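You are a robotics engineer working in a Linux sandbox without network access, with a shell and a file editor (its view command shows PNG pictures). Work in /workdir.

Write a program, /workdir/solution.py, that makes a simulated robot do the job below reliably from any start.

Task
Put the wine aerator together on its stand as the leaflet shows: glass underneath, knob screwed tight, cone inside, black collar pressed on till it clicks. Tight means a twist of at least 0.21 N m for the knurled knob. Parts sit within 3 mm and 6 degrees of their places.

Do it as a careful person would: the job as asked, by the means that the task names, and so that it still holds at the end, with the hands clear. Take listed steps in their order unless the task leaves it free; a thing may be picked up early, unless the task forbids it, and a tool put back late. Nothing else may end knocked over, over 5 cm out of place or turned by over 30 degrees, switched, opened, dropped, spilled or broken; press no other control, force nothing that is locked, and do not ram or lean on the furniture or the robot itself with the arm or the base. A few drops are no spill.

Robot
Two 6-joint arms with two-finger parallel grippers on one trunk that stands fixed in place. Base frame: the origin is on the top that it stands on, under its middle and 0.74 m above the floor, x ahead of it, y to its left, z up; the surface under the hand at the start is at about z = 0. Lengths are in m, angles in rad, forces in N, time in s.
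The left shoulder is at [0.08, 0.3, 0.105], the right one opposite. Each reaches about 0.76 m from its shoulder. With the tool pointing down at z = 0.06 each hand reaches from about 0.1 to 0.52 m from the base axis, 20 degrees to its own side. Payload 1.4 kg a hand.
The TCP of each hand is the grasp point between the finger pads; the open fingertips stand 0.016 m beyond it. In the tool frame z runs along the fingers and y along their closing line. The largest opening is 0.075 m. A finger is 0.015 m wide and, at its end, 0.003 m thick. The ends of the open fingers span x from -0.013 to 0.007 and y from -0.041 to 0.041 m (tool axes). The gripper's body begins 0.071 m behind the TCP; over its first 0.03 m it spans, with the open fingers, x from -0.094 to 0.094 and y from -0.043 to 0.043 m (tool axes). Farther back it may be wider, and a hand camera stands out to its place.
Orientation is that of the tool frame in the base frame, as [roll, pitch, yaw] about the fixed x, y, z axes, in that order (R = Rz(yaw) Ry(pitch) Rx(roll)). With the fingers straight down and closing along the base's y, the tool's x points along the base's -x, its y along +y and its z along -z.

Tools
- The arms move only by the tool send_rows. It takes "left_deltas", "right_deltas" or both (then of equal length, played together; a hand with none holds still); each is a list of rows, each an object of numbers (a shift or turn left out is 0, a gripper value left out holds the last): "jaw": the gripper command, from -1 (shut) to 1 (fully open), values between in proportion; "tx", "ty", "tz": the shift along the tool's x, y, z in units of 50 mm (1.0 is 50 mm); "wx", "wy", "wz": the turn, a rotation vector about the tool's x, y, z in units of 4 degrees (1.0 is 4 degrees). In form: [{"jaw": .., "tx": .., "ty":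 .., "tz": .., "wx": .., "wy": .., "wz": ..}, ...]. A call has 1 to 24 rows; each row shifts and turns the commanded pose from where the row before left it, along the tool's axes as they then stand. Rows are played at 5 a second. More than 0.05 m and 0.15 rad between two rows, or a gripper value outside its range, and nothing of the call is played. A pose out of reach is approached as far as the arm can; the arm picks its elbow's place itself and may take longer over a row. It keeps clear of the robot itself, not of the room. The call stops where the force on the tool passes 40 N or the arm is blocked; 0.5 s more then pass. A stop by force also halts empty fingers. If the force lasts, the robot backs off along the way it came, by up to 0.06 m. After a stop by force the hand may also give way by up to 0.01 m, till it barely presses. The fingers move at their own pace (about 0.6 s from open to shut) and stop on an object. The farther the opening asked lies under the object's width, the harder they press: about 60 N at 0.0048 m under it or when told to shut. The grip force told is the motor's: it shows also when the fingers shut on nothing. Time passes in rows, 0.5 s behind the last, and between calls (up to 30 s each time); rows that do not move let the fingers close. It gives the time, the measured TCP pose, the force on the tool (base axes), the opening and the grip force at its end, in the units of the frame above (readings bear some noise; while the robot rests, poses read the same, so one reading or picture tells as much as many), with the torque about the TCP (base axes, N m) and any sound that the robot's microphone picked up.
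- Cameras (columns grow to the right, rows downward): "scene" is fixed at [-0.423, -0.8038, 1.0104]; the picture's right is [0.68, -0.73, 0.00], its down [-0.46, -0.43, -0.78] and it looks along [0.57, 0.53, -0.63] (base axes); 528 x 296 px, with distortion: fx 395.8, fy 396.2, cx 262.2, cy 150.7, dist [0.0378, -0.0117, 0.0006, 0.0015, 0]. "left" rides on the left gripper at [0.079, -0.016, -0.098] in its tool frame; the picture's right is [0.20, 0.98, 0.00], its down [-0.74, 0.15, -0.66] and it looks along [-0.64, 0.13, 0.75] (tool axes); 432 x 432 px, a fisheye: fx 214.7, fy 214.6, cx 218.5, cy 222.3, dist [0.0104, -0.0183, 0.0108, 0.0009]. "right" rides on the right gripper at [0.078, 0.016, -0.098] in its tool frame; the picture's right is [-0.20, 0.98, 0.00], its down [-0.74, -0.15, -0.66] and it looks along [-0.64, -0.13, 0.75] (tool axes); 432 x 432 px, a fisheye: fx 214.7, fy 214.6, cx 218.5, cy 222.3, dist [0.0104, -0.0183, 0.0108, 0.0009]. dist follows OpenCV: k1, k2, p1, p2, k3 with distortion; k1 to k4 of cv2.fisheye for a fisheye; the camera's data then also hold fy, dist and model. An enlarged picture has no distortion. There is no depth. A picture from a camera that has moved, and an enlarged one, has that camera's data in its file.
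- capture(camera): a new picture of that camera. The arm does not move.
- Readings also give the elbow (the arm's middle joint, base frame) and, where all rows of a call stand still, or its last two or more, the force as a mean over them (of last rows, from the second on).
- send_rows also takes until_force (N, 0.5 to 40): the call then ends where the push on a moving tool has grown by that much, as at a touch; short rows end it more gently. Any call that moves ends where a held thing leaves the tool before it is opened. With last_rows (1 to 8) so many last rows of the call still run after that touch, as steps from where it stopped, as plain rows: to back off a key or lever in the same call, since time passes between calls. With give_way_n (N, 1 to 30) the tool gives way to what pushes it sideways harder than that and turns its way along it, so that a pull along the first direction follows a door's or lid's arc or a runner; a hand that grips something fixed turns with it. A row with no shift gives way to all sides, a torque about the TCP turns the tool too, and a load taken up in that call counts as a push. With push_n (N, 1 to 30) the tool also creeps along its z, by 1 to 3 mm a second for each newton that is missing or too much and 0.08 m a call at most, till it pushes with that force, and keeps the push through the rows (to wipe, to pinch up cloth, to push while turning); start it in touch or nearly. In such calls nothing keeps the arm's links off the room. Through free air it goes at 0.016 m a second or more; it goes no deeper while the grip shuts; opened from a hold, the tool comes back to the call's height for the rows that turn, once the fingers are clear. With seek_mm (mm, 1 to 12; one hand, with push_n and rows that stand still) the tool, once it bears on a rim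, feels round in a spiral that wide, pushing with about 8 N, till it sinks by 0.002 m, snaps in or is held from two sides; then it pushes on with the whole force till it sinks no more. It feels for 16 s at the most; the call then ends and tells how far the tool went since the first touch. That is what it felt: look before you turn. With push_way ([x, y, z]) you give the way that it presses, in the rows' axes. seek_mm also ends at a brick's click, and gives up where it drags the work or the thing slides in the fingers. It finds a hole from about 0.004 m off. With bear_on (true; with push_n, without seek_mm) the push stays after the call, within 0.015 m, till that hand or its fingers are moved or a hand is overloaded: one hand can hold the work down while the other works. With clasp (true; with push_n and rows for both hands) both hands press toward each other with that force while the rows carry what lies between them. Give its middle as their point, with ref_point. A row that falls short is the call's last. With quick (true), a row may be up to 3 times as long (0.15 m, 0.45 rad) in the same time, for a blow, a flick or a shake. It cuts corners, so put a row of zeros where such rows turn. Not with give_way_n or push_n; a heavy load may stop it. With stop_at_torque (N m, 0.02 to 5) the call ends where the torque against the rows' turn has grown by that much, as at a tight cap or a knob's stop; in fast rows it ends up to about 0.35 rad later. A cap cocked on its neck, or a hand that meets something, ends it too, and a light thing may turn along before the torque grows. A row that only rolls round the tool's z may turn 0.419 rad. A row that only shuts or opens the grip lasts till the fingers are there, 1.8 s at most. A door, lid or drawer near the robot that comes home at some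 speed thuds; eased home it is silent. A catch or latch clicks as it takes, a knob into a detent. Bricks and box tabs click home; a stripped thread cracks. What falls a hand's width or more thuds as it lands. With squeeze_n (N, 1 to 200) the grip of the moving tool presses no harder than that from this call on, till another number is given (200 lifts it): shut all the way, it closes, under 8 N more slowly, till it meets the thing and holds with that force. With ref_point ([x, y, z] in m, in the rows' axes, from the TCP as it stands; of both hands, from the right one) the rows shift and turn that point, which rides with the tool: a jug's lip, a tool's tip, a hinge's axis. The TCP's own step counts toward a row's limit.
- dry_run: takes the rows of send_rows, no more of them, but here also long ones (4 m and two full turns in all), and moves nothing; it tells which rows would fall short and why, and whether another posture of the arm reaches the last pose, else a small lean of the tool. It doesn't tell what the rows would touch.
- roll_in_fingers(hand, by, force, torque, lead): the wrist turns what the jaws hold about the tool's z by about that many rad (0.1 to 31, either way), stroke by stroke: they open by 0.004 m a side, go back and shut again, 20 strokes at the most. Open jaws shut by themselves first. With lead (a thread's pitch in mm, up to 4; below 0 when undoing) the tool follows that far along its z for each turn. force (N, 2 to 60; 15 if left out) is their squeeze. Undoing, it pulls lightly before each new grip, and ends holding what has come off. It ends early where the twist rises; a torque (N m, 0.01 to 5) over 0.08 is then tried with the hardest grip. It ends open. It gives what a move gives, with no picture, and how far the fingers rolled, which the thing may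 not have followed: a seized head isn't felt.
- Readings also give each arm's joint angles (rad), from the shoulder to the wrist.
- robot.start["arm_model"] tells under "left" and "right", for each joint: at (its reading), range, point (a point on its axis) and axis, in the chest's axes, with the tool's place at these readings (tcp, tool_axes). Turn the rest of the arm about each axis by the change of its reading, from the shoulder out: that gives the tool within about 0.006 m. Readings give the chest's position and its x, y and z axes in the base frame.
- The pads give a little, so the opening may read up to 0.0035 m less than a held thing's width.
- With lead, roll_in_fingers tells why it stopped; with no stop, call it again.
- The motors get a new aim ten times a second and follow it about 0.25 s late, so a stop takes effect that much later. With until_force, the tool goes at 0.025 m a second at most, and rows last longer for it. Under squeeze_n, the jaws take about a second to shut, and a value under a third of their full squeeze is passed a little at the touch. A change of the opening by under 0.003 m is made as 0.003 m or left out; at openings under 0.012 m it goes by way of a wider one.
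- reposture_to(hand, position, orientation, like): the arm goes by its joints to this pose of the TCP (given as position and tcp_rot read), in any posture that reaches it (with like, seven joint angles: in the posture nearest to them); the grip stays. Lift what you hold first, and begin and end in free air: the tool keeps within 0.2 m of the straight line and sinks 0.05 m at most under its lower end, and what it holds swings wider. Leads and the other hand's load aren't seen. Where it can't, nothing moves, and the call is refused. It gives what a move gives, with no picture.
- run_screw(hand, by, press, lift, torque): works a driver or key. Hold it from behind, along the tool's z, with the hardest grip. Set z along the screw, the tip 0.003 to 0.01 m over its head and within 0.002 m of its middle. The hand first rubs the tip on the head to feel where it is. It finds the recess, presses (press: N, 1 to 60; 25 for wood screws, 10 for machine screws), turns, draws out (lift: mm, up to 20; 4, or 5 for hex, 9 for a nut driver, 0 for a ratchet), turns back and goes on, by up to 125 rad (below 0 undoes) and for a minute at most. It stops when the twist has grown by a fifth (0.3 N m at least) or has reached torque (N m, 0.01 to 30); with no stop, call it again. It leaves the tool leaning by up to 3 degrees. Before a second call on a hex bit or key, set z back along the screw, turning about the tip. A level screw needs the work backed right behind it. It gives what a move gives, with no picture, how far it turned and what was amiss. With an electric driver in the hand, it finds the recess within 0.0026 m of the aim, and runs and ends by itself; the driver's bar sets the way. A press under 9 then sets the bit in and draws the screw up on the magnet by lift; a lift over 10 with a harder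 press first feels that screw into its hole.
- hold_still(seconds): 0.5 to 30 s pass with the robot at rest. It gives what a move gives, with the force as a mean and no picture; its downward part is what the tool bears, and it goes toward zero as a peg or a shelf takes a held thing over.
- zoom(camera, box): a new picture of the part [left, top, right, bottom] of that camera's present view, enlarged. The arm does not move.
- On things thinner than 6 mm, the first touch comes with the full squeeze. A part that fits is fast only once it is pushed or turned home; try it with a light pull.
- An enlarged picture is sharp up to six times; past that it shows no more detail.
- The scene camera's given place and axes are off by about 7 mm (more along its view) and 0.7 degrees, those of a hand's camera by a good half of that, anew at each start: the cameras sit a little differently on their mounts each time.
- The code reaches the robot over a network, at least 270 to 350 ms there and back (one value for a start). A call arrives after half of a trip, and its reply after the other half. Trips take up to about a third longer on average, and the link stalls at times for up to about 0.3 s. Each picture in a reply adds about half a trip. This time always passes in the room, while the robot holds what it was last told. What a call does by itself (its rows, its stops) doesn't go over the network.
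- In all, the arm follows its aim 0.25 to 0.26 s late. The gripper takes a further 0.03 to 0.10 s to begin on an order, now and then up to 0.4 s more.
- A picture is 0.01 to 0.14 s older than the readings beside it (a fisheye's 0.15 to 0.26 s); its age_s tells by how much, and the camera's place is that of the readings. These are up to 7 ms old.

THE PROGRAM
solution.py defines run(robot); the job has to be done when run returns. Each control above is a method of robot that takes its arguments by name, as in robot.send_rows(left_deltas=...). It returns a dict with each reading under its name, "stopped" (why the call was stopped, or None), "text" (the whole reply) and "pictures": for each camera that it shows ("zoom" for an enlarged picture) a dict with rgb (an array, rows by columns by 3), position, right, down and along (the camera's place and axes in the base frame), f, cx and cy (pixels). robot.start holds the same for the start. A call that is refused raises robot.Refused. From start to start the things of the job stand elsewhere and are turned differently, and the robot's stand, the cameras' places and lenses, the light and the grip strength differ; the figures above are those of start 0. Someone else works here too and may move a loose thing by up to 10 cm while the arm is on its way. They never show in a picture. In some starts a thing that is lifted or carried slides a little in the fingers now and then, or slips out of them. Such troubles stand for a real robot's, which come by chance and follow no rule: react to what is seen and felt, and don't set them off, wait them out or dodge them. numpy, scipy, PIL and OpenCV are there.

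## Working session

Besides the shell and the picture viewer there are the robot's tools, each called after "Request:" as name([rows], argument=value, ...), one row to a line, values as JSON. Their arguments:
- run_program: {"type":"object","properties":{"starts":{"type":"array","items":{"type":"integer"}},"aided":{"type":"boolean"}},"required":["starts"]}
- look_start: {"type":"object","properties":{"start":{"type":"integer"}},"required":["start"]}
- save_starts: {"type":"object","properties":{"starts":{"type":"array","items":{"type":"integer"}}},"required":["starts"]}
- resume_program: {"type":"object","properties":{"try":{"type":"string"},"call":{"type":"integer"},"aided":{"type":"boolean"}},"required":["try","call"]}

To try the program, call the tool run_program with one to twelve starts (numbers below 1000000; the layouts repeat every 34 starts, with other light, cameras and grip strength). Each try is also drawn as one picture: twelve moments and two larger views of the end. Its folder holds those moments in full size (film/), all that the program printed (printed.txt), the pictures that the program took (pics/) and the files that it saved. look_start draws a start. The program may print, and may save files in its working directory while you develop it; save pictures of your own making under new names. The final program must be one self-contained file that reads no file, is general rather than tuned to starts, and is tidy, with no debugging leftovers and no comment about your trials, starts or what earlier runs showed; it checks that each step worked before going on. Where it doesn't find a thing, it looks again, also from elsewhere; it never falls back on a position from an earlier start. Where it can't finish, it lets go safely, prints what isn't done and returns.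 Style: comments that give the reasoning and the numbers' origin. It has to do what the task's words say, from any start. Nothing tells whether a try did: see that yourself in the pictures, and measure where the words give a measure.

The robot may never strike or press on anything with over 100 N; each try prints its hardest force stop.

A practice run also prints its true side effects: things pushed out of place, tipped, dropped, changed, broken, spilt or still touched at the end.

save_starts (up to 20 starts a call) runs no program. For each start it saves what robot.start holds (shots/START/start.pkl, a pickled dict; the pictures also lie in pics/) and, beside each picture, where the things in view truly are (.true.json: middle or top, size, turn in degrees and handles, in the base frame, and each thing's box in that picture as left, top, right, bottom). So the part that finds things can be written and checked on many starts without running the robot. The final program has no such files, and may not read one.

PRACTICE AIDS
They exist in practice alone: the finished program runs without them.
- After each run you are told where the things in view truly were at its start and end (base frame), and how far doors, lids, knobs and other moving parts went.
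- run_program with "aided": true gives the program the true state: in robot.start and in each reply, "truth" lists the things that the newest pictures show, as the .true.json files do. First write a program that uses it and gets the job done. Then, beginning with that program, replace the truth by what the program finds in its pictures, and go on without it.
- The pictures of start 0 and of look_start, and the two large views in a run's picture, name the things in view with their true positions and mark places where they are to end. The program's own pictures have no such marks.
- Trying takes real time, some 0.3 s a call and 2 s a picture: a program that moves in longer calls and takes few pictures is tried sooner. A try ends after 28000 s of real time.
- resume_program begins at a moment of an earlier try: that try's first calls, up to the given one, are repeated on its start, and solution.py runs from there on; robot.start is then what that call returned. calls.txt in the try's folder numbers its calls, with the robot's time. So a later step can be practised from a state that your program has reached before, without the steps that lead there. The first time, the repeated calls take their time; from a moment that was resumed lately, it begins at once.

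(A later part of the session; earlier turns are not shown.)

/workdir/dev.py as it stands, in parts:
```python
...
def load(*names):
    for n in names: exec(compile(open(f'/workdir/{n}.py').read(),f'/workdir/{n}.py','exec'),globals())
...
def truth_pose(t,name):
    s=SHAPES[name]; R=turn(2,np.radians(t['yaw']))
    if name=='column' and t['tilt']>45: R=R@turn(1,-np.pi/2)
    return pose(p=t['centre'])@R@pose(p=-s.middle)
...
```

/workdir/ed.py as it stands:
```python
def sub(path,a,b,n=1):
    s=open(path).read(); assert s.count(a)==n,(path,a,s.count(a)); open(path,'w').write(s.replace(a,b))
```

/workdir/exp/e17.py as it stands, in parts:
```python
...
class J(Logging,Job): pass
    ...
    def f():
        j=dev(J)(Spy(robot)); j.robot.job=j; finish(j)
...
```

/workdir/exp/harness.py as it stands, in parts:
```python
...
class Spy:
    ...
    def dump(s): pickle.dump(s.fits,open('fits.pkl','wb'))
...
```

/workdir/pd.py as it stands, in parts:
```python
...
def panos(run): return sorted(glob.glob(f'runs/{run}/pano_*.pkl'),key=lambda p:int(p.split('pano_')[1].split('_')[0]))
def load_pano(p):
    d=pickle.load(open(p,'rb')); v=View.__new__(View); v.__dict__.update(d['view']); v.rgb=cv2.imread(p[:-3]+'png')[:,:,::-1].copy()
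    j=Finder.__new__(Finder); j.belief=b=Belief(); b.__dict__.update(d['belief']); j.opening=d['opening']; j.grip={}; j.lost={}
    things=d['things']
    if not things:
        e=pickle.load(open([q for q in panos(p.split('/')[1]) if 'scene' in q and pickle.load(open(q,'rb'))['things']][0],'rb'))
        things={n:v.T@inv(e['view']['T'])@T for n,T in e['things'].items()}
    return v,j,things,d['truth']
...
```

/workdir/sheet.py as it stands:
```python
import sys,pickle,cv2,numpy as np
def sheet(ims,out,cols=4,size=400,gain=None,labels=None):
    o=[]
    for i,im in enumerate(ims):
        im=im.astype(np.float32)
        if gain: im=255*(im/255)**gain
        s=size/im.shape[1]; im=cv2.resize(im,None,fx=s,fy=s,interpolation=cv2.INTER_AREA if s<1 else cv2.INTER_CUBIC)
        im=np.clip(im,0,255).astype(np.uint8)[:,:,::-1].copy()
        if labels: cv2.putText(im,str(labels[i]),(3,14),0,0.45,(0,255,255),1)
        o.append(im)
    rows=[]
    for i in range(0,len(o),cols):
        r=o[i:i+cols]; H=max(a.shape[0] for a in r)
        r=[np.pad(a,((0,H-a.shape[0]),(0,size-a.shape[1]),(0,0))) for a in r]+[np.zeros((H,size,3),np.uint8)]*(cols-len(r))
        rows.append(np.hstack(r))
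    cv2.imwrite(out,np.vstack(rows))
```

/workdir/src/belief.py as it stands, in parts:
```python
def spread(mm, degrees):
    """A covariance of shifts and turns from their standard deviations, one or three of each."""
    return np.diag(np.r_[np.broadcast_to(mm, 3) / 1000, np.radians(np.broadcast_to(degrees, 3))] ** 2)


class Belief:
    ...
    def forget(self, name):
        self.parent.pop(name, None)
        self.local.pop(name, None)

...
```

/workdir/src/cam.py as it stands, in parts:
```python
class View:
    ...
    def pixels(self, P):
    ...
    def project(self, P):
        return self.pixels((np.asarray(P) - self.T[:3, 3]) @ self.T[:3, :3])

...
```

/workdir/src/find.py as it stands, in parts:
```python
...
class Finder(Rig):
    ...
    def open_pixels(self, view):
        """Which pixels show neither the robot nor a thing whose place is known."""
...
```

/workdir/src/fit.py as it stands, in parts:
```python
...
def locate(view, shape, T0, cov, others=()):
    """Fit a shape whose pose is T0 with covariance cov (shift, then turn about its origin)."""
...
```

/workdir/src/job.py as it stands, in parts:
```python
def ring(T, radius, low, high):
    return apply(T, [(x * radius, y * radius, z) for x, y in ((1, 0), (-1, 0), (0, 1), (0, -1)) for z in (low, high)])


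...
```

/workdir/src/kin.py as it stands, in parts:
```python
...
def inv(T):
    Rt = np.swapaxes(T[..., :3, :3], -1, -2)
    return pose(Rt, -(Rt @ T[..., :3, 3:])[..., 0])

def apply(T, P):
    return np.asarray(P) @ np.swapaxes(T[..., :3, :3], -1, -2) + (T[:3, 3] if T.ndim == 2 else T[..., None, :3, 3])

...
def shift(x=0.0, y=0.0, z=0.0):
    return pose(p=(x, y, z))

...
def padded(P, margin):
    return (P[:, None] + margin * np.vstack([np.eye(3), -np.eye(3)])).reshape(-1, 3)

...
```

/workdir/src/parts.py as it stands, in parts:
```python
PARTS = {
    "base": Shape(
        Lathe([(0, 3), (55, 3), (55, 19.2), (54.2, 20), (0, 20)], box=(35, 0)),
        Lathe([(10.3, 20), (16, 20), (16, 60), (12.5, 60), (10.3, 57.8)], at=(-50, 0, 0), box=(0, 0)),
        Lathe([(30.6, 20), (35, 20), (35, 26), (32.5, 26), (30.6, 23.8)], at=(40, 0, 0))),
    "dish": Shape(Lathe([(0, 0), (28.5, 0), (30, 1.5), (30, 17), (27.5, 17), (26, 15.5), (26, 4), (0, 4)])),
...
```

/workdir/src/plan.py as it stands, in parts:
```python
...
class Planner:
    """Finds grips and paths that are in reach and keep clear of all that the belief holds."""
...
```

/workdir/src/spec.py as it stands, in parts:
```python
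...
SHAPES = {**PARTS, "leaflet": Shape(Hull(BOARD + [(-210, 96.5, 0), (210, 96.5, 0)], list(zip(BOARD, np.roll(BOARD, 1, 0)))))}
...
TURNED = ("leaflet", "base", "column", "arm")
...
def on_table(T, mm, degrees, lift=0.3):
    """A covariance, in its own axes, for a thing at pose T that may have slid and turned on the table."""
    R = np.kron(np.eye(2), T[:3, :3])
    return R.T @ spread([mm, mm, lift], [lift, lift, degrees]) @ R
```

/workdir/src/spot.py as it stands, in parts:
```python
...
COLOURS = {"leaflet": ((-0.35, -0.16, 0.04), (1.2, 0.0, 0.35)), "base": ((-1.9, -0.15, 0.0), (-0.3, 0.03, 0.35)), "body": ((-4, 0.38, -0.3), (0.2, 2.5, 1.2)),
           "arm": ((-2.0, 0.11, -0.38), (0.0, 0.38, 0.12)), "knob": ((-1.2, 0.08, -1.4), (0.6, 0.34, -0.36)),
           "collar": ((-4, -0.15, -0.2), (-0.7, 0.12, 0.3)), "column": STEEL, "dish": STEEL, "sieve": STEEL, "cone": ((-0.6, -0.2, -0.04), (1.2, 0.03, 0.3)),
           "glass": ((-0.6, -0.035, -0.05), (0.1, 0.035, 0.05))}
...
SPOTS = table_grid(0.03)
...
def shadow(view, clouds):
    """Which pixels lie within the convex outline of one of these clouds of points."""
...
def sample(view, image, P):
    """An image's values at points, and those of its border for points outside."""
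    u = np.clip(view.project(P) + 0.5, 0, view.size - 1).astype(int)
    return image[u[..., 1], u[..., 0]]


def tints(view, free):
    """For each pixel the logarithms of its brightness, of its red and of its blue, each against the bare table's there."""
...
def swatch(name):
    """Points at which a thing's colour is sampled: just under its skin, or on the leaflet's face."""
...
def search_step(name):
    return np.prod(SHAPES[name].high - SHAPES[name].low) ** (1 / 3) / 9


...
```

View /workdir/tmp/a.png

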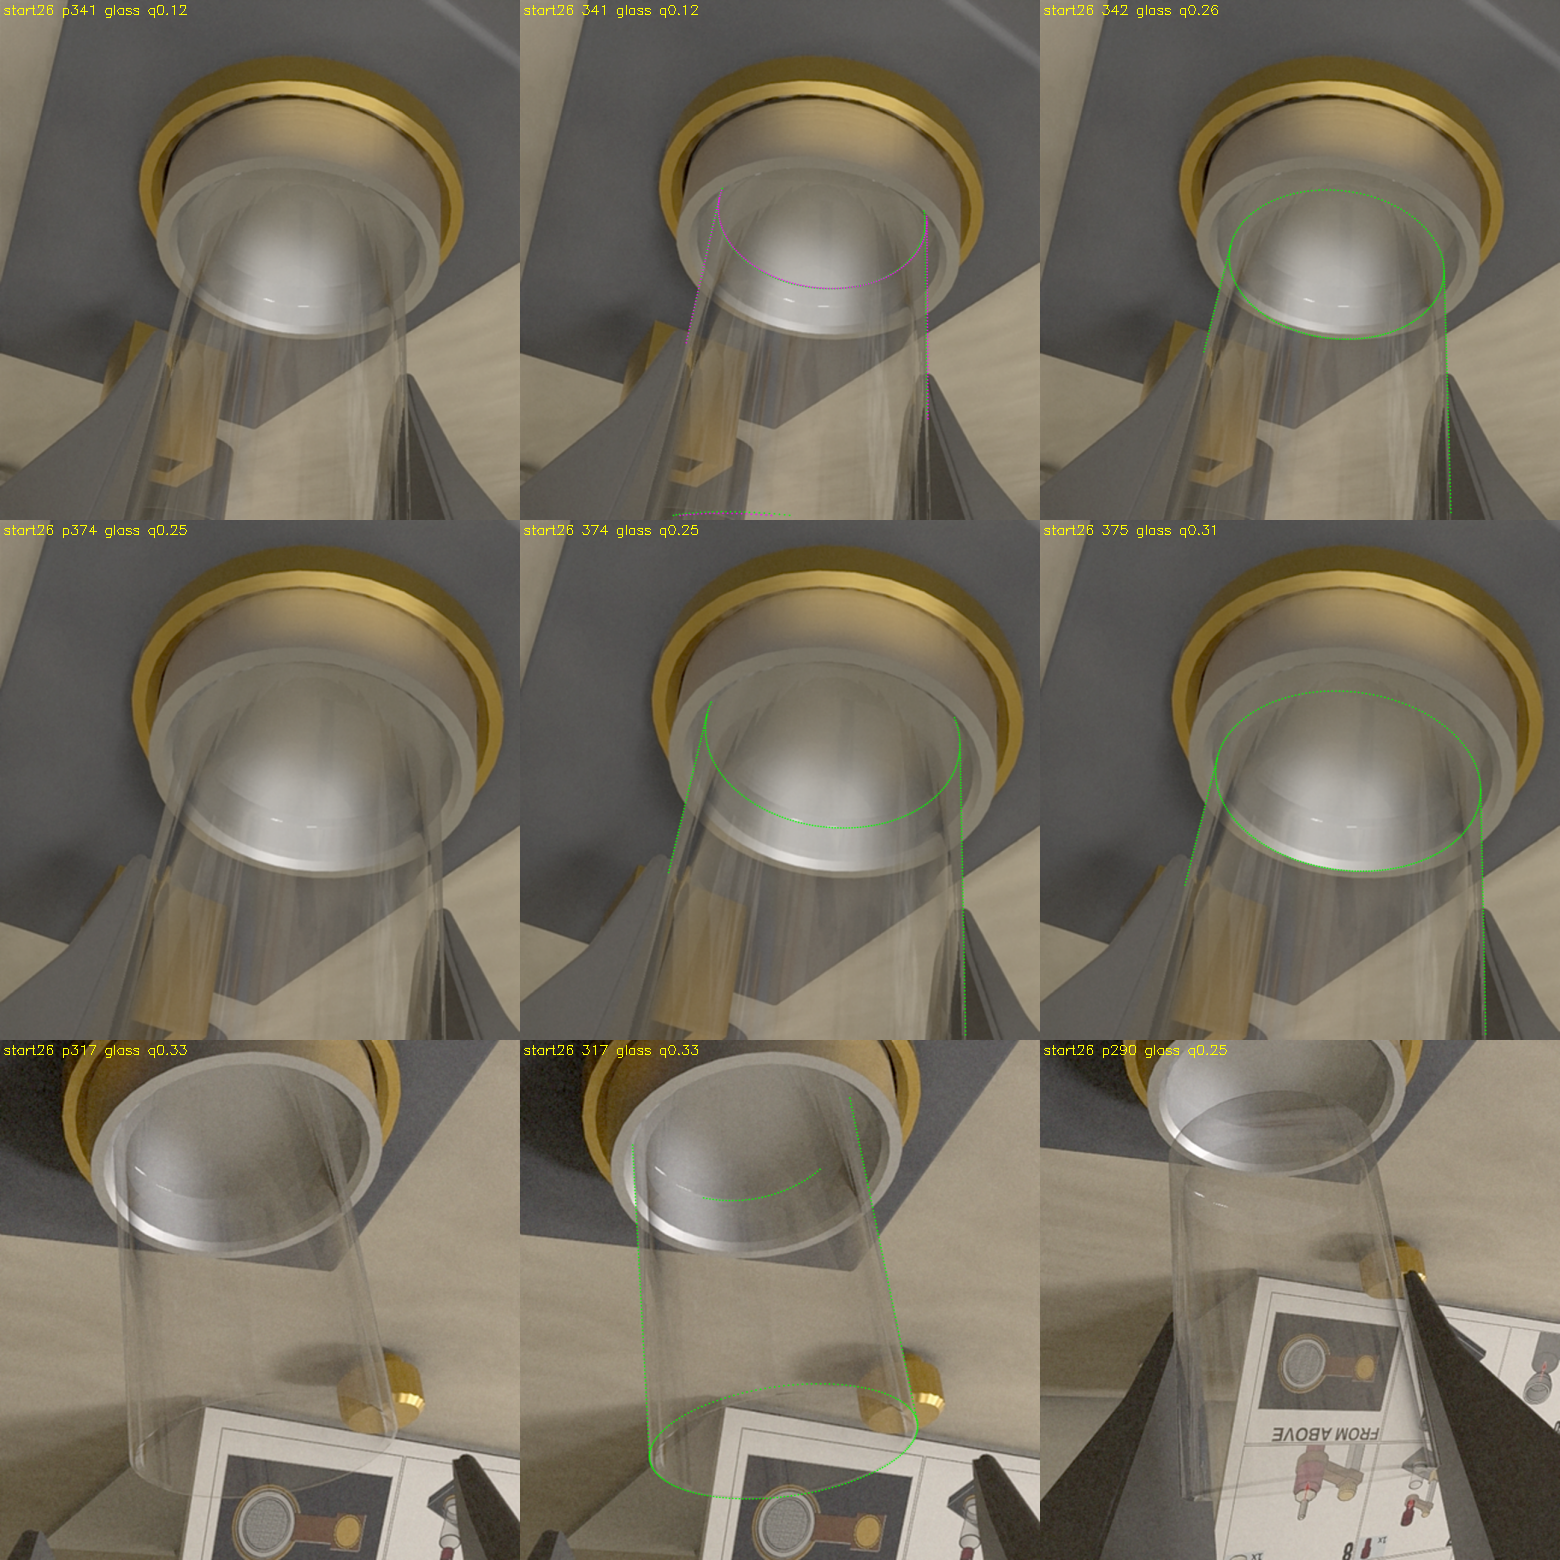

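```bash
cd /workdir && grep -n "sighted.* arm\|FOUND" runs/042_start47/log.txt | cut -c1-170 | head -30; grep -n "arm q" runs/042_start47/log.txt | head -20 | cut -c1-170; ls runs/042_start26/pano* | head -60; cat pd.py; cat t31.py
```

```text
15: 26    0s cpu   6 sighted scene arm [0.303 0.389] [(0.18, 'arm'), (0.0, 'arm'), (0.33, 'arm')]
84: 98   58s cpu  28 FOUND base None [-3.  1.  1.] tilt 0/0
85: 98   58s cpu  28 FOUND dish None [-3. -0. -1.] tilt 0/0
86: 98   58s cpu  28 FOUND glass None [-2.  1. -0.] tilt 0/0
87: 98   58s cpu  28 FOUND column None [-1.  4. -0.] tilt 90/90
88: 98   58s cpu  28 FOUND arm None [48. 12.  0.] tilt 0/0
89: 98   58s cpu  28 FOUND knob None [-3.  1.  0.] tilt 0/0
90: 98   58s cpu  28 FOUND body None [-3.  2. -0.] tilt 0/0
91: 98   58s cpu  28 FOUND cone None [-3.  2. -1.] tilt 0/0
92: 98   58s cpu  28 FOUND collar None [-4.  3. -0.] tilt 0/0
93: 98   58s cpu  28 FOUND sieve None [-3.  2. -0.] tilt 0/0
94: 98   58s cpu  28 FOUND leaflet None [11. -1. -0.] tilt 0/0
393:528  624s cpu 158 FOUND glass None [-124. -229.  -33.] tilt 88/68
12:      fit7@26 scene arm q=0.24 m=1.2 n=431 move [-8.8  5.   7.7  0.  -0.2 -2.5] vs truth [-20.  52.   8.]
13:      fit8@26 scene arm q=0.49 m=31.6 n=422 move [ 55.2 -44.8   8.1   0.1  -0.    2.8] vs truth [44.  2.  8.]
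14:      fit9@26 scene arm q=0.50 m=0.9 n=216 move [-10.2   3.5   8.4   0.   -0.2   1.3] vs truth [43.  1.  8.]
45:      fit26@39 left arm q=0.15 m=2.2 n=240 move [-3.7  1.3  0.4  0.  -0.2  1. ] vs truth [44.  6.  1.]
71:      fit40@86 right arm q=0.06 m=0.0 n=74 move [ 0.2 -0.   0.3  0.1  0.  -0. ] vs truth [47. 12.  2.]
195:      fit126@204 left arm q=0.01 m=0.0 n=72 move [-0.1 -0.1 -0.  -0.   0.  -0.1] vs truth [32. 16.  1.]
208:      fit135@211 right arm q=0.00 m=0.0 n=51 move [-0.1 -0.1 -0.   0.   0.  -0.1] vs truth [32. 16.  0.]
231:      fit150@241 right arm q=0.04 m=0.0 n=87 move [ 0.   0.   0.2  0.   0.  -0. ] vs truth [32. 17.  1.]
252:      fit163@280 left arm q=0.16 m=0.5 n=152 move [-0.7  1.2  1.1  0.1  0.   0.2] vs truth [31. 18.  2.]
278:      fit181@324 right arm q=0.06 m=0.0 n=76 move [ 0.2  0.1  0.1  0.   0.  -0. ] vs truth [32. 16.  1.]
325:      fit212@408 right arm q=0.05 m=0.0 n=72 move [ 0.3  0.   0.2  0.   0.  -0. ] vs truth [32. 17.  1.]
370:      fit241@490 right arm q=0.07 m=0.0 n=72 move [ 0.1  0.  -0.   0.   0.  -0.1] vs truth [31. 17.  0.]
runs/042_start26/pano_120_left.pkl
runs/042_start26/pano_120_left.png
runs/042_start26/pano_148_scene.pkl
runs/042_start26/pano_148_scene.png
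runs/042_start26/pano_164_right.pkl
runs/042_start26/pano_164_right.png
runs/042_start26/pano_191_scene.pkl
runs/042_start26/pano_191_scene.png
runs/042_start26/pano_210_right.pkl
runs/042_start26/pano_210_right.png
runs/042_start26/pano_21_scene.pkl
runs/042_start26/pano_21_scene.png
runs/042_start26/pano_237_scene.pkl
runs/042_start26/pano_237_scene.png
runs/042_start26/pano_250_right.pkl
runs/042_start26/pano_250_right.png
runs/042_start26/pano_271_scene.pkl
runs/042_start26/pano_271_scene.png
runs/042_start26/pano_284_left.pkl
runs/042_start26/pano_284_left.png
runs/042_start26/pano_308_scene.pkl
runs/042_start26/pano_308_scene.png
runs/042_start26/pano_324_right.pkl
runs/042_start26/pano_324_right.png
runs/042_start26/pano_348_scene.pkl
runs/042_start26/pano_348_scene.png
runs/042_start26/pano_359_left.pkl
runs/042_start26/pano_359_left.png
runs/042_start26/pano_382_scene.pkl
runs/042_start26/pano_382_scene.png
runs/042_start26/pano_396_right.pkl
runs/042_start26/pano_396_right.png
runs/042_start26/pano_421_scene.pkl
runs/042_start26/pano_421_scene.png
runs/042_start26/pano_438_left.pkl
runs/042_start26/pano_438_left.png
runs/042_start26/pano_460_scene.pkl
runs/042_start26/pano_460_scene.png
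runs/042_start26/pano_46_left.pkl
runs/042_start26/pano_46_left.png
runs/042_start26/pano_477_left.pkl
runs/042_start26/pano_477_left.png
runs/042_start26/pano_491_right.pkl
runs/042_start26/pano_491_right.png
runs/042_start26/pano_515_scene.pkl
runs/042_start26/pano_515_scene.png
runs/042_start26/pano_526_right.pkl
runs/042_start26/pano_526_right.png
runs/042_start26/pano_549_scene.pkl
runs/042_start26/pano_549_scene.png
runs/042_start26/pano_565_left.pkl
runs/042_start26/pano_565_left.png
runs/042_start26/pano_588_scene.pkl
runs/042_start26/pano_588_scene.png
runs/042_start26/pano_605_left.pkl
runs/042_start26/pano_605_left.png
runs/042_start26/pano_629_scene.pkl
runs/042_start26/pano_629_scene.png
runs/042_start26/pano_645_right.pkl
runs/042_start26/pano_645_right.png
"""offline access to collected panoramas"""
from dev import *
import glob,re
def panos(run): return sorted(glob.glob(f'runs/{run}/pano_*.pkl'),key=lambda p:int(p.split('pano_')[1].split('_')[0]))
def load_pano(p):
    d=pickle.load(open(p,'rb')); v=View.__new__(View); v.__dict__.update(d['view']); v.rgb=cv2.imread(p[:-3]+'png')[:,:,::-1].copy()
    j=Finder.__new__(Finder); j.belief=b=Belief(); b.__dict__.update(d['belief']); j.opening=d['opening']; j.grip={}; j.lost={}
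    things=d['things']
    if not things:
        e=pickle.load(open([q for q in panos(p.split('/')[1]) if 'scene' in q and pickle.load(open(q,'rb'))['things']][0],'rb'))
        things={n:v.T@inv(e['view']['T'])@T for n,T in e['things'].items()}
    return v,j,things,d['truth']
RUNS=[f'038_start{s}' for s in (46,47,48,49,50,51,52,53,56,59,60,65)]; OLD=[f'030_start{s}' for s in range(12)]
"""scan() on stored panoramas, crops as zooms"""
from t28 import *
for run in sys.argv[1:]:
    known=None
    for p in panos(run)[:7]:
        v,j,things=prep(p); b=j.belief; t=time.time(); j.lost={n:Trace() for n in SHAPES}; log=[]
        def pic(cam,P=None):
            v.T=b.pose(cam+' camera'); z=crop(v,P) if P is not None else copy.copy(v); return z
        j.picture=pic; j.panorama=lambda *a: v.halved(); j.say=lambda *a: log.append(a)
        j.lens={c:View(x) for c,x in pickle.load(open('shots/0/start.pkl','rb'))['pictures'].items()}
        w=v.halved(); free=j.open_pixels(w); spots=SPOTS[sample(w,free,SPOTS)|sample(w,free,SPOTS+.1*UP)]
        if len(spots)<5: continue
        vis={n:sample(w,free,apply(T,SHAPES[n].skin)).mean() for n,T in things.items()}
        T00=v.T.copy(); j.scan(v.camera,spots,1); v.T=T00; bad=[]; miss=[]
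        for n,S in SHAPES.items():
            if n in b.local:
                V=v.T@inv(b.pose(v.camera+' camera'))@b.pose(n); T=things.get(n)
                if T is None or not(np.linalg.norm(apply(V,S.middle)-apply(T,S.middle))<(.05 if n=='leaflet' else .02) and (n not in TURNED or V[:2,2*(n=='column')]@T[:2,2*(n=='column')]>.96)): bad.append((n,None if T is None else err(T,V),[a[3:] for a in log if a[2]==n]))
            elif vis.get(n,0)>(.5 if n=='leaflet' else .8): miss.append((n,[a[4] for a in log if a[2]==n]))
        print(p[14:-4],'%.0fs'%(time.time()-t),len(log),'found',11-len(j.lost),'L'*('leaflet' in b.local),'miss',miss,*(['BAD',bad] if bad else []),flush=True)
```

```bash
cd /workdir && cat t28.py t26.py | head -70; export OMP_NUM_THREADS=1 OPENBLAS_NUM_THREADS=1; cat > t40.py <<'E'
from pd import *
run='042_start26'; ims=[];lab=[]
last=pickle.load(open(panos(run)[-1],'rb'))
tr={}
for p in panos(run): tr.update(pickle.load(open(p,'rb'))['truth'])
print(tr['cone'])
T=truth_pose(tr['cone'],'cone')
for p in panos(run)[:24]:
    v,j,things,truth=load_pano(p)
    u=v.project(apply(T,SHAPES['cone'].middle)[None])[0]
    if (u>5).all() and (u<v.size-5).all():
        free=j.open_pixels(v); P=apply(T,SHAPES['cone'].skin)
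        px=int(.09*v.f[0]/np.linalg.norm(T[:3,3]-v.T[:3,3])); x,y=u.astype(int)
        im=v.rgb.copy(); im[~free]=im[~free]*[1,.7,.7]
        ims.append(cv2.resize(im[max(y-px,0):y+px,max(x-px,0):x+px],(300,300))); lab.append(p.split('/')[-1][:-4]+' %.2f'%sample(v,free,P).mean())
sheet(ims,'tmp/a.png',5,300,labels=lab)
E
timeout 300 python t40.py
```

```text
"""candidates + fits on crops"""
from t26 import *
def crop(v,P):
    u=v.project(P); lo=np.clip(u.min(0),0,v.size-30).astype(int); hi=np.clip(u.max(0),lo+30,v.size).astype(int)
    w=View.__new__(View); w.__dict__.update({a:getattr(v,a) for a in ('T','model','dist','camera')}); im=v.rgb[lo[1]:hi[1],lo[0]:hi[0]]
    k=min(1,440/max(im.shape[:2])); 
    w.rgb=im if k==1 else cv2.resize(im,None,fx=k,fy=k,interpolation=cv2.INTER_AREA); w.size=np.array(w.rgb.shape[1::-1]); w.f=v.f*k; w.c=(v.c-lo+.5)*k-.5; return w
if __name__=='__main__':
  rec=[]
  for run in sys.argv[2:]:
    for p in panos(run)[:7]:
        v,j,things=prep(p); b=j.belief; w=half(v); t=time.time(); line=[]
        free0=j.open_pixels(w)
        if free0.mean()<.05: continue
        tint=tints(w,free0); wanted=SPOTS[sample(w,free0,SPOTS)|sample(w,free0,SPOTS+.1*UP)]
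        if len(wanted)<5: continue
        for n in COLOURS:
            if n not in things: continue
            free=j.open_pixels(w); S=SHAPES[n]
            T=things[n]; vis=sample(w,free,apply(T,S.skin)).mean()
            def ok(U): 
                return np.linalg.norm(apply(U,S.middle)-apply(T,S.middle))<(.05 if n=='leaflet' else .02) and (n not in TURNED or U[:2,2*(n=='column')]@T[:2,2*(n=='column')]>.96)
            c=[]
            for U,share,score in sightings(w,free,tint,n,RESTS[n][:1],wanted):
                kept=copy.deepcopy(b.__dict__); j.suppose(n,U,v.camera)
                z=crop(v,(apply(U,S.skin)[:,None]+(.012+3*search_step(n))*np.vstack([np.eye(3),-np.eye(3)])).reshape(-1,3))
                q,lesson=j.match(z,n)
                if q: b.learn(*lesson)
                V=v.T@inv(b.pose(v.camera+' camera'))@b.pose(n)
                ne=len(outline(z,S,V,j.screens(v.camera,n)))/max(len(visible_edges(S,apply(inv(V),v.T[:3,3]),4*np.linalg.norm(apply(V,S.middle)-v.T[:3,3])/z.f[0])),1)
                c.append((V,share,score,q or 0,ok(V),ne)); b.__dict__.update(kept)
            rec.append((p,n,vis,c))
            if vis>.8 or n=='leaflet': b.put(n,None,T,spread(0,0))
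        print(p[9:-4],'%.0fs'%(time.time()-t),flush=True)
    pickle.dump(rec,open(sys.argv[1],'wb'))
"""candidate ranking on the panoramas"""
from pd import *
import time
def half(v):
    w=copy.copy(v); w.rgb=cv2.resize(v.rgb[:v.size[1]//2*2,:v.size[0]//2*2],None,fx=.5,fy=.5,interpolation=cv2.INTER_AREA); w.size=v.size//2; w.f=v.f/2; w.c=(v.c-.5)/2; return w
def prep(p):
    v,j,things,truth=load_pano(p); b=j.belief; j.planner=Planner(b)
    for n in SHAPES: b.forget(n)
    return v,j,things
if __name__=='__main__':
  rec=[]
  for run in sys.argv[2:]:
    for p in panos(run)[:11]:
        v,j,things=prep(p); b=j.belief; w=half(v); t=time.time(); line=[]
        free0=j.open_pixels(w)
        if free0.mean()<.05: continue
        tint=tints(w,free0); wanted=SPOTS[sample(w,free0,SPOTS)]
        if len(wanted)<5: continue
        for n in COLOURS:
            if n not in things: continue
            free=j.open_pixels(w)
            T=things[n]; vis=sample(w,free,apply(T,SHAPES[n].skin)).mean()
            c=sightings(w,free,tint,n,RESTS[n][:1],wanted)
            def ok(U): 
                return np.linalg.norm(apply(U,SHAPES[n].middle)-apply(T,SHAPES[n].middle))<(.06 if n=='leaflet' else .025) and (n not in TURNED or U[:2,2*(n=='column')]@T[:2,2*(n=='column')]>.9)
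            rank=next((k for k,x in enumerate(c) if ok(x[0])),-1)
            rec.append((p,n,vis,rank,c))
            if vis>.8 and rank!=0: line.append('%s:%d'%(n,rank))
            if vis>.8 or n=='leaflet': b.put(n,None,T,spread(0,0))
        print(p[9:-4],'%.0fs'%(time.time()-t),len(b.local)-3,line,flush=True)
  pickle.dump(rec,open(sys.argv[1],'wb'))
{'name': 'spreader cone', 'centre': [0.278, -0.526, 0.023], 'size': [0.036, 0.036, 0.045], 'yaw': 77.0, 'tilt': 0, 'foot_top_z': [0.0, 0.045]}Traceback (most recent call last):
  File "/workdir/t40.py", line 12, in <module>
    free=j.open_pixels(v); P=apply(T,SHAPES['cone'].skin)
  File "/workdir/src/find.py", line 89, in open_pixels
    clouds = [apply(T, SHAPES[name].skin) for name, T in self.planner.things(["glass"]).items()]
                                                         ^^^^^^^^^^^^
AttributeError: 'Finder' object has no attribute 'planner'
```

View /workdir/tmp/a.png

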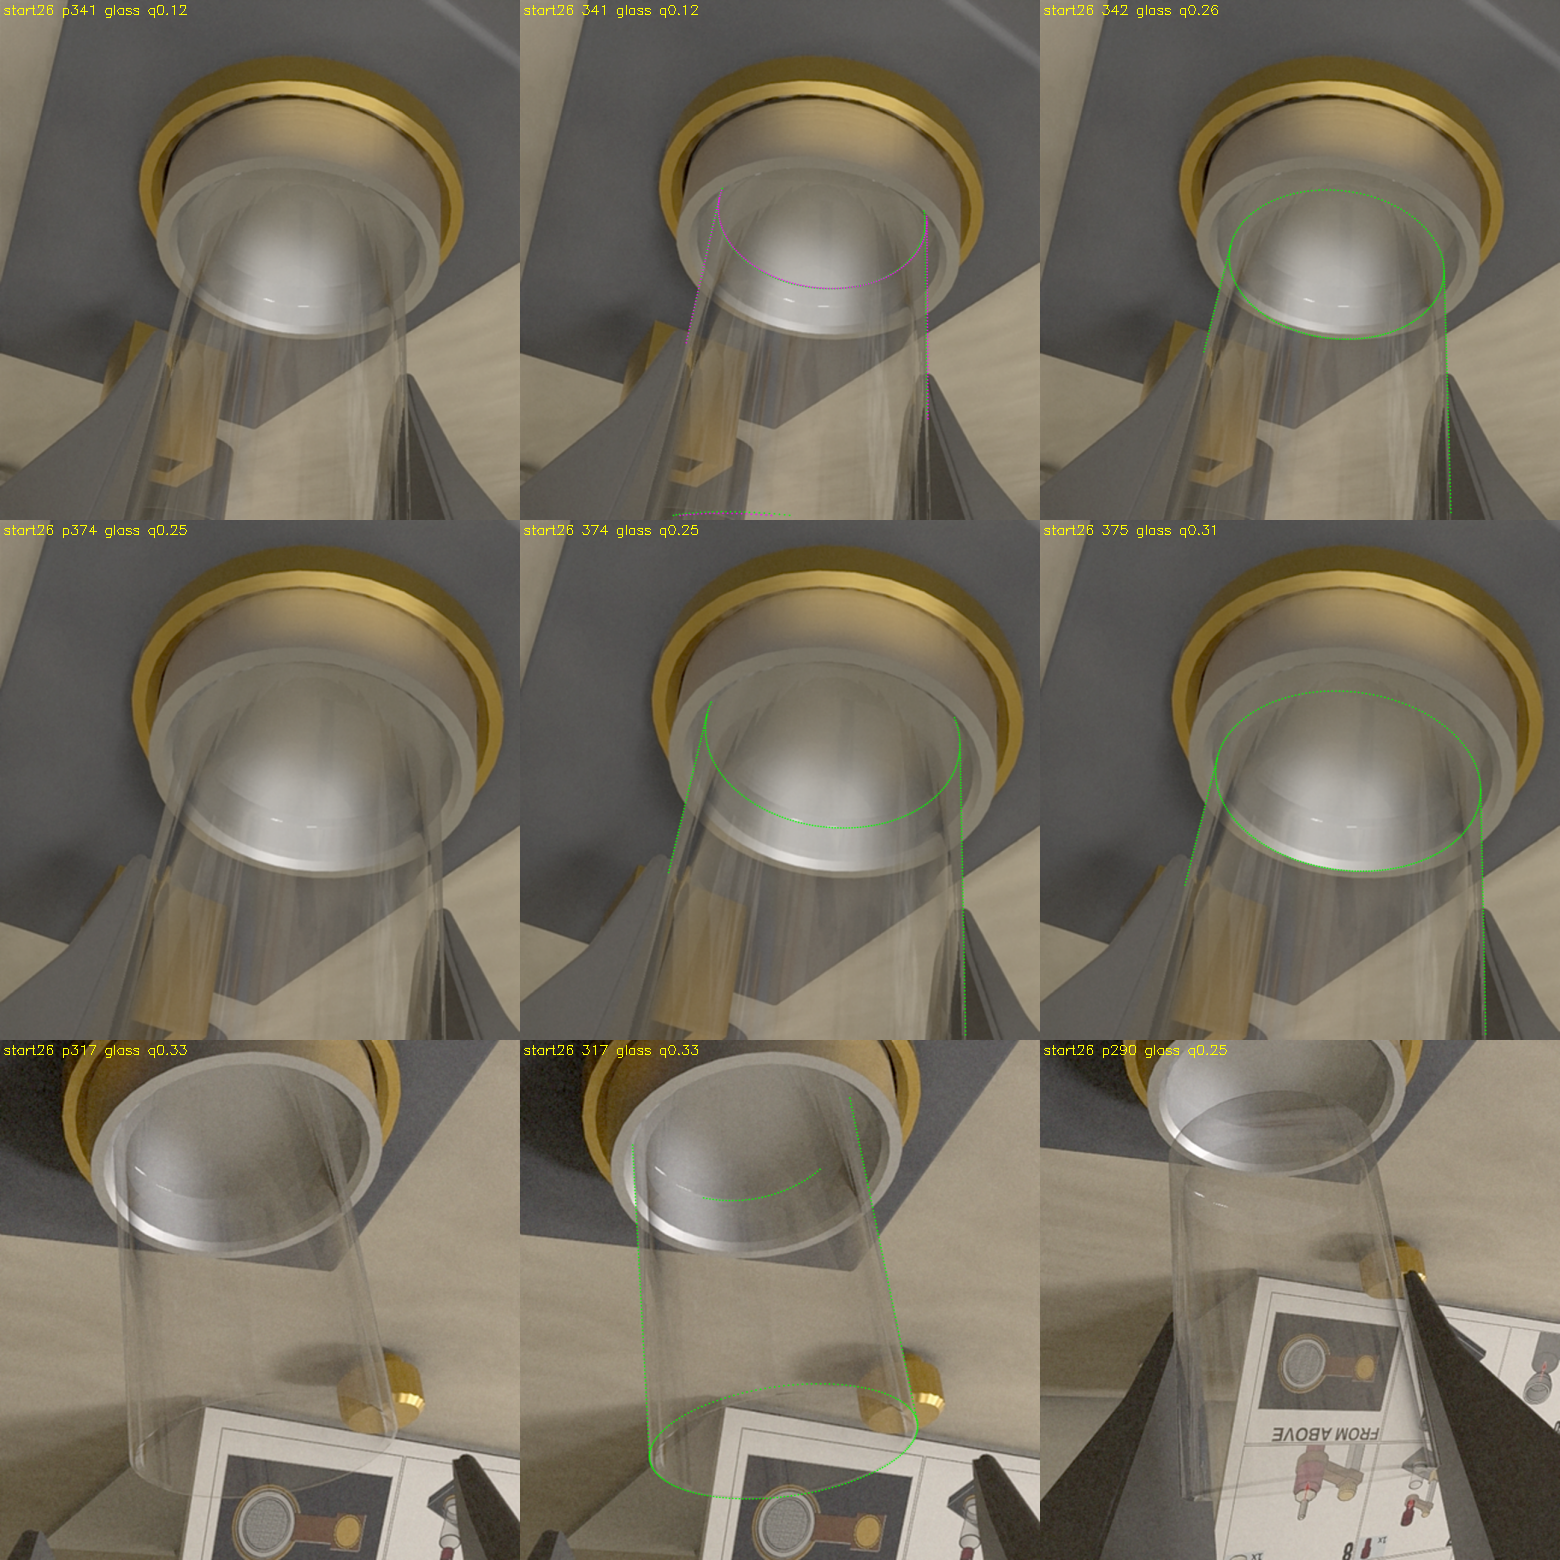

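```bash
cd /workdir && export OMP_NUM_THREADS=1 OPENBLAS_NUM_THREADS=1; sed -i 's/    v,j,things,truth=load_pano(p)/    v,j,things,truth=load_pano(p); j.planner=Planner(j.belief)/' t40.py; timeout 300 python t40.py && echo ok
```

```text
{'name': 'spreader cone', 'centre': [0.278, -0.526, 0.023], 'size': [0.036, 0.036, 0.045], 'yaw': 77.0, 'tilt': 0, 'foot_top_z': [0.0, 0.045]}
ok
```

View /workdir/tmp/a.png

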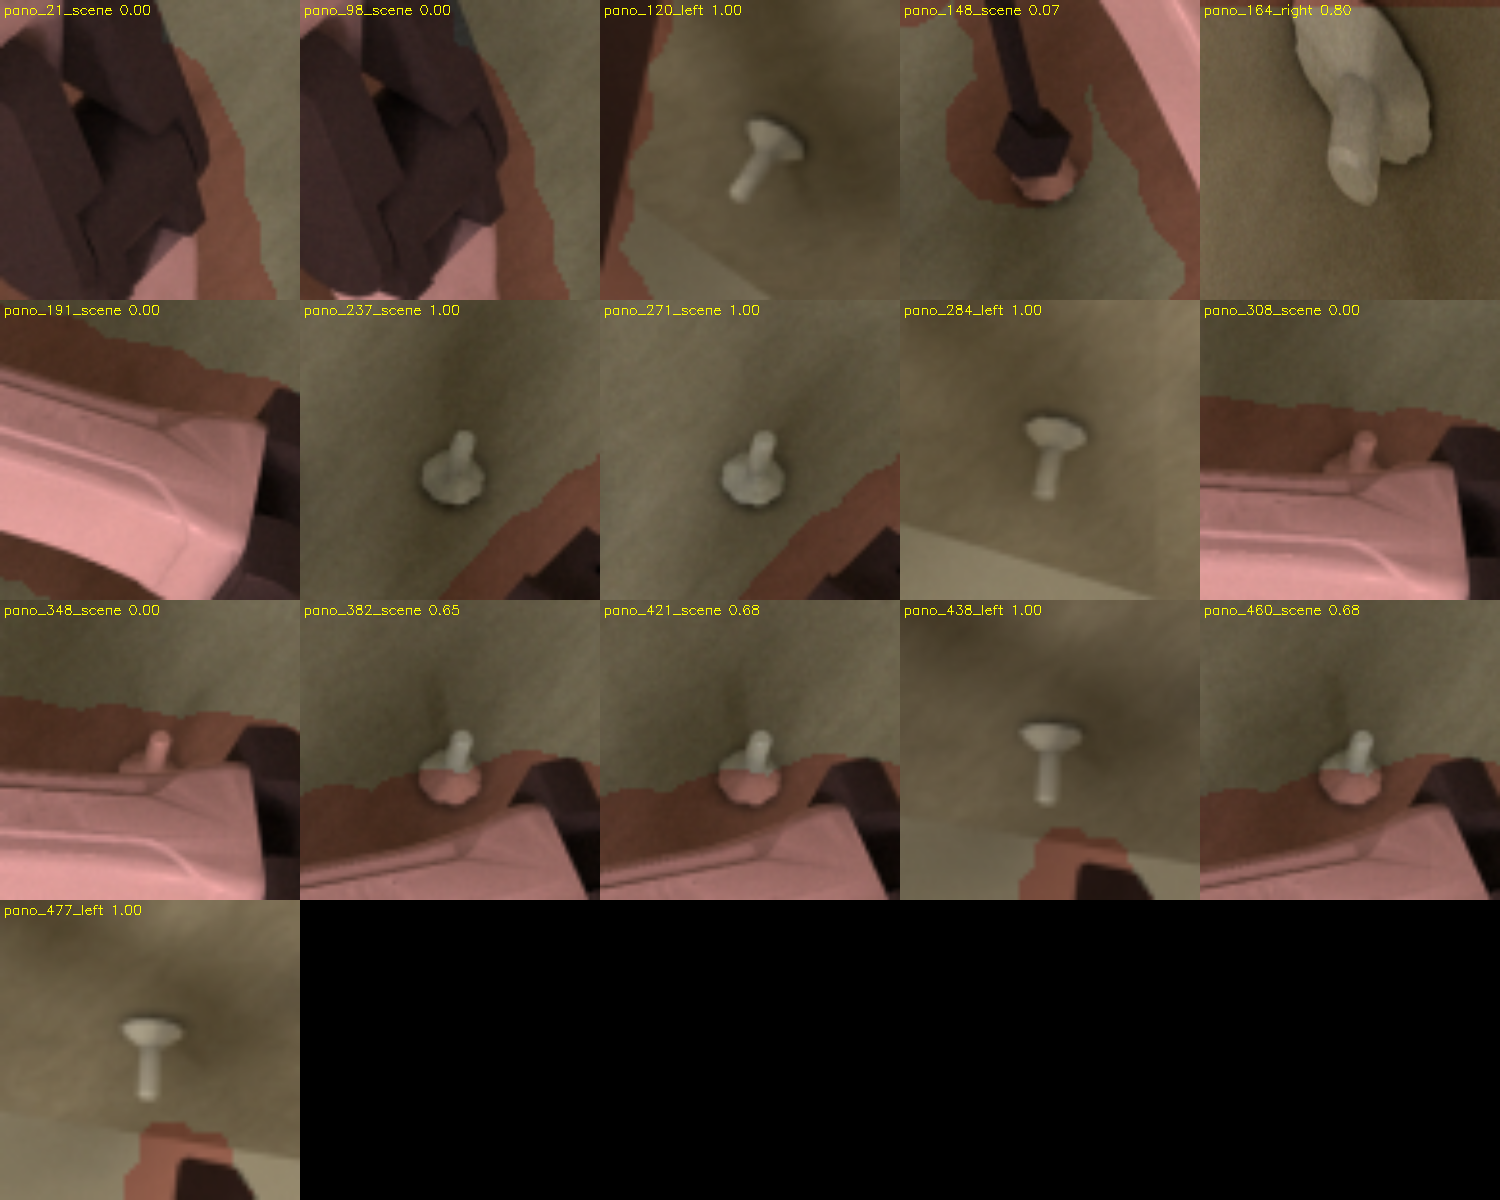

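```bash
cd /workdir && export OMP_NUM_THREADS=1 OPENBLAS_NUM_THREADS=1; cat > t41.py <<'E'
from pd import *
run='042_start26'
T=shift(.278-.005,-.526,0); ims=[]
for k in ('120_left','237_scene','271_scene','284_left','438_left','477_left'):
    v,j,things,truth=load_pano(f'runs/{run}/pano_{k}.pkl'); j.planner=Planner(j.belief)
    free=j.open_pixels(v); tint=tints(v,free); low,high=COLOURS['cone']
    odd=(abs(tint)>[.12,.04,.05]).any(2); like=free&odd&((tint>low)&(tint<high)).all(2)
    U=locate(v,SHAPES['cone'],T,on_table(T,10,0,3)+spread(0,.1))[0]
    s=sample(v,tint,apply(U,swatch('cone')))
    P,step=apply(U,SHAPES['cone'].skin),search_step('cone')
    inner,outer=(shadow(v,[padded(P,k*step)]) for k in (1.5,4)); ring=outer&~inner&free
    print(k,'cone',np.median(s,0),'like',sample(v,like,apply(U,swatch('cone'))).mean(),'ring',np.median(tint[ring],0),'alone',(abs(tint[ring])<[.8,.05,.06]).all(1).mean())
    if k in('237_scene','284_left'): ims+=[v.rgb,np.clip(128+tint*[100,800,800],0,255).astype(np.uint8)]
sheet(ims,'tmp/a.png',2,750)
E
timeout 300 python t41.py
```

```text
120_left cone [ 0.074  -0.0329  0.058 ] like 0.7 ring [-0.1224  0.0226 -0.0584] alone 0.5230125523012552
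237_scene cone [ 0.0341 -0.0144  0.0055] like 0.23333333333333334 ring [-0.2844  0.0356 -0.1198] alone 0.0
271_scene cone [ 0.1739 -0.0281  0.0481] like 0.7333333333333333 ring [-0.2318  0.0241 -0.0764] alone 0.36716417910447763
284_left cone [ 0.0587 -0.031   0.0501] like 0.6333333333333333 ring [-0.2394  0.0209 -0.0669] alone 0.40229885057471265
438_left cone [ 0.141  -0.038   0.0761] like 0.9666666666666667 ring [-0.0865  0.016  -0.0334] alone 0.7463414634146341
477_left cone [ 0.1332 -0.0396  0.0796] like 0.9 ring [-0.1102  0.0141 -0.0441] alone 0.6415094339622641
```

```bash
cd /workdir && cat > t42.py <<'E'
"""gate statistics at the true places: like share and stands_alone, for variants of tints()"""
from pd import *
import spot_var
rec=[]
for run in [p.split('/')[1] for p in sorted(glob.glob('runs/04[02]_start*'))]:
    ps=panos(run); tr={}
    if not ps: continue
    ps=[p for p in ps[:14]]
    for p in ps[::-1]: tr.update(pickle.load(open(p,'rb'))['truth'])
    for p in ps:
        v,j,things,truth=load_pano(p); b=j.belief; j.planner=Planner(b)
        if any(b.parent.get(n) for n in PARTS): continue
        for n in SHAPES: b.forget(n)
        free=j.open_pixels(v)
        if free.mean()<.05: continue
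        T_={n:truth_pose(t,n) for n,t in {**tr,**truth}.items() if n in PARTS and (t['tilt']<5 or n=='column')}
        ts={k:f(v,free) for k,f in spot_var.V.items()}
        for n,T in T_.items():
            if n=='glass': continue
            S=SHAPES[n]; C=apply(inv(v.T),apply(T,S.skin)); u=v.pixels(C)
            if C[:,2].min()<.05 or sample(v,free,apply(T,S.skin)).mean()<.9 or (u<3).any() or (u>v.size-3).any(): continue
            U,_,q=locate(v,S,T,on_table(T,8,2*(n in TURNED),2)+spread(0,.1))
            if q<.3: continue
            low,high=COLOURS[n]; P,step=apply(U,S.skin),min(search_step(n),.015)
            inner,outer=(shadow(v,[padded(P,k*step)]) for k in (1.5,4)); ring=outer&~inner&free
            if not ring.any(): continue
            r={}
            for k,tint in ts.items():
                s=sample(v,tint,apply(U,swatch(n))); odd=(abs(s)>[.12,.04,.05]).any(1)
                r[k]=((odd&((s>low)&(s<high)).all(1)).mean(),(abs(tint[ring])<[.8,.05,.06]).all(1).mean(),s,tint[ring][::7])
            rec.append((p,n,r))
pickle.dump(rec,open('tmp/gates.pkl','wb'))
for k in spot_var.V:
    print(k)
    for n in PARTS:
        x=np.array([r[k][:2] for p,m,r in rec if m==n])
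        if len(x): print('  %-7s n=%3d like<.5: %2d  alone<.65: %2d  either %2d'%(n,len(x),(x[:,0]<=.5).sum(),(x[:,1]<=.65).sum(),((x[:,0]<=.5)|(x[:,1]<=.65)).sum()))
E
cat > spot_var.py <<'E'
from dev import *
def make(rounds,sig,gate=(0.7,0.04,0.05),prior=0.001):
    def f(view,free):
        a = np.log(cv2.GaussianBlur(view.rgb, (0, 0), 0.6) + np.float32(6)) @ np.float32([[0, 1, 0], [1, -1, -1], [0, 0, 1]])
        near = SPOTS[np.argsort(np.linalg.norm(SPOTS - [0.27, 0, 0], axis=1))]
        near = near[sample(view, free, near)][:150]
        a -= np.median(sample(view, a, near), 0) if len(near) else 0
        t=a
        for _ in range(rounds):
            bare = (free & (abs(t) < gate).all(2)).astype(np.float32)[...,None]
            small = cv2.resize(np.dstack([a * bare, bare]), None, fx=1 / 4, fy=1 / 4, interpolation=cv2.INTER_AREA)
            light = cv2.resize(cv2.GaussianBlur(small, (0, 0), sig), tuple(view.size.tolist()))
            t = a - light[..., :3] / (light[..., 3:] + prior)
        return t
    return f
V={'old':tints,'r1':make(1,5),'r3':make(3,5),'r3s8':make(3,8),'r3g':make(3,6,(.4,.03,.04))}
E
export OMP_NUM_THREADS=1 OPENBLAS_NUM_THREADS=1; ulimit -v 2500000; time timeout 560 python t42.py
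```

```text
Traceback (most recent call last):
  File "/workdir/t42.py", line 11, in <module>
    v,j,things,truth=load_pano(p); b=j.belief; j.planner=Planner(b)
                     ~~~~~~~~~^^^
  File "/workdir/pd.py", line 10, in load_pano
    e=pickle.load(open([q for q in panos(p.split('/')[1]) if 'scene' in q and pickle.load(open(q,'rb'))['things']][0],'rb'))
                       ~~~~~~~~~~~~~~~~~~~~~~~~~~~~~~~~~~~~~~~~~~~~~~~~~~~~~~~~~~~~~~~~~~~~~~~~~~~~~~~~~~~~~~~~~~~^^^
IndexError: list index out of range

real	0m10.669s
user	0m10.269s
sys	0m0.417s
```

```bash
cd /workdir && python - <<'E'
from ed import sub
sub('pd.py',"    if not things:\n","    if not things and '038_' in p:\n")
E
export OMP_NUM_THREADS=1 OPENBLAS_NUM_THREADS=1; ulimit -v 2500000; time timeout 560 python t42.py
```

```text
old
  base    n= 30 like<.5:  0  alone<.65:  0  either  0
  dish    n= 11 like<.5:  0  alone<.65:  0  either  0
  column  n= 12 like<.5:  0  alone<.65:  2  either  2
  arm     n= 30 like<.5:  0  alone<.65:  0  either  0
  knob    n= 41 like<.5:  0  alone<.65:  0  either  0
  body    n= 22 like<.5:  0  alone<.65:  1  either  1
  cone    n=  6 like<.5:  0  alone<.65:  1  either  1
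  collar  n= 21 like<.5:  0  alone<.65:  0  either  0
  sieve   n= 14 like<.5:  0  alone<.65:  0  either  0
r1
  base    n= 30 like<.5:  0  alone<.65:  0  either  0
  dish    n= 11 like<.5:  0  alone<.65:  0  either  0
  column  n= 12 like<.5:  0  alone<.65:  2  either  2
  arm     n= 30 like<.5:  0  alone<.65:  0  either  0
  knob    n= 41 like<.5:  0  alone<.65:  0  either  0
  body    n= 22 like<.5:  0  alone<.65:  0  either  0
  cone    n=  6 like<.5:  0  alone<.65:  1  either  1
  collar  n= 21 like<.5:  0  alone<.65:  0  either  0
  sieve   n= 14 like<.5:  0  alone<.65:  0  either  0
r3
  base    n= 30 like<.5:  0  alone<.65:  0  either  0
  dish    n= 11 like<.5:  0  alone<.65:  0  either  0
  column  n= 12 like<.5:  0  alone<.65:  2  either  2
  arm     n= 30 like<.5:  0  alone<.65:  0  either  0
  knob    n= 41 like<.5:  0  alone<.65:  0  either  0
  body    n= 22 like<.5:  0  alone<.65:  0  either  0
  cone    n=  6 like<.5:  0  alone<.65:  0  either  0
  collar  n= 21 like<.5:  0  alone<.65:  0  either  0
  sieve   n= 14 like<.5:  0  alone<.65:  0  either  0
r3s8
  base    n= 30 like<.5:  0  alone<.65:  0  either  0
  dish    n= 11 like<.5:  0  alone<.65:  0  either  0
  column  n= 12 like<.5:  0  alone<.65:  2  either  2
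  arm     n= 30 like<.5:  0  alone<.65:  0  either  0
  knob    n= 41 like<.5:  0  alone<.65:  0  either  0
  body    n= 22 like<.5:  0  alone<.65:  0  either  0
  cone    n=  6 like<.5:  0  alone<.65:  0  either  0
  collar  n= 21 like<.5:  0  alone<.65:  0  either  0
  sieve   n= 14 like<.5:  0  alone<.65:  0  either  0
r3g
  base    n= 30 like<.5:  0  alone<.65:  0  either  0
  dish    n= 11 like<.5:  0  alone<.65:  0  either  0
  column  n= 12 like<.5:  0  alone<.65:  2  either  2
  arm     n= 30 like<.5:  0  alone<.65:  0  either  0
  knob    n= 41 like<.5:  0  alone<.65:  0  either  0
  body    n= 22 like<.5:  0  alone<.65:  0  either  0
  cone    n=  6 like<.5:  0  alone<.65:  0  either  0
  collar  n= 21 like<.5:  0  alone<.65:  0  either  0
  sieve   n= 14 like<.5:  0  alone<.65:  0  either  0
real	0m53.867s
user	0m51.748s
sys	0m1.977s
```

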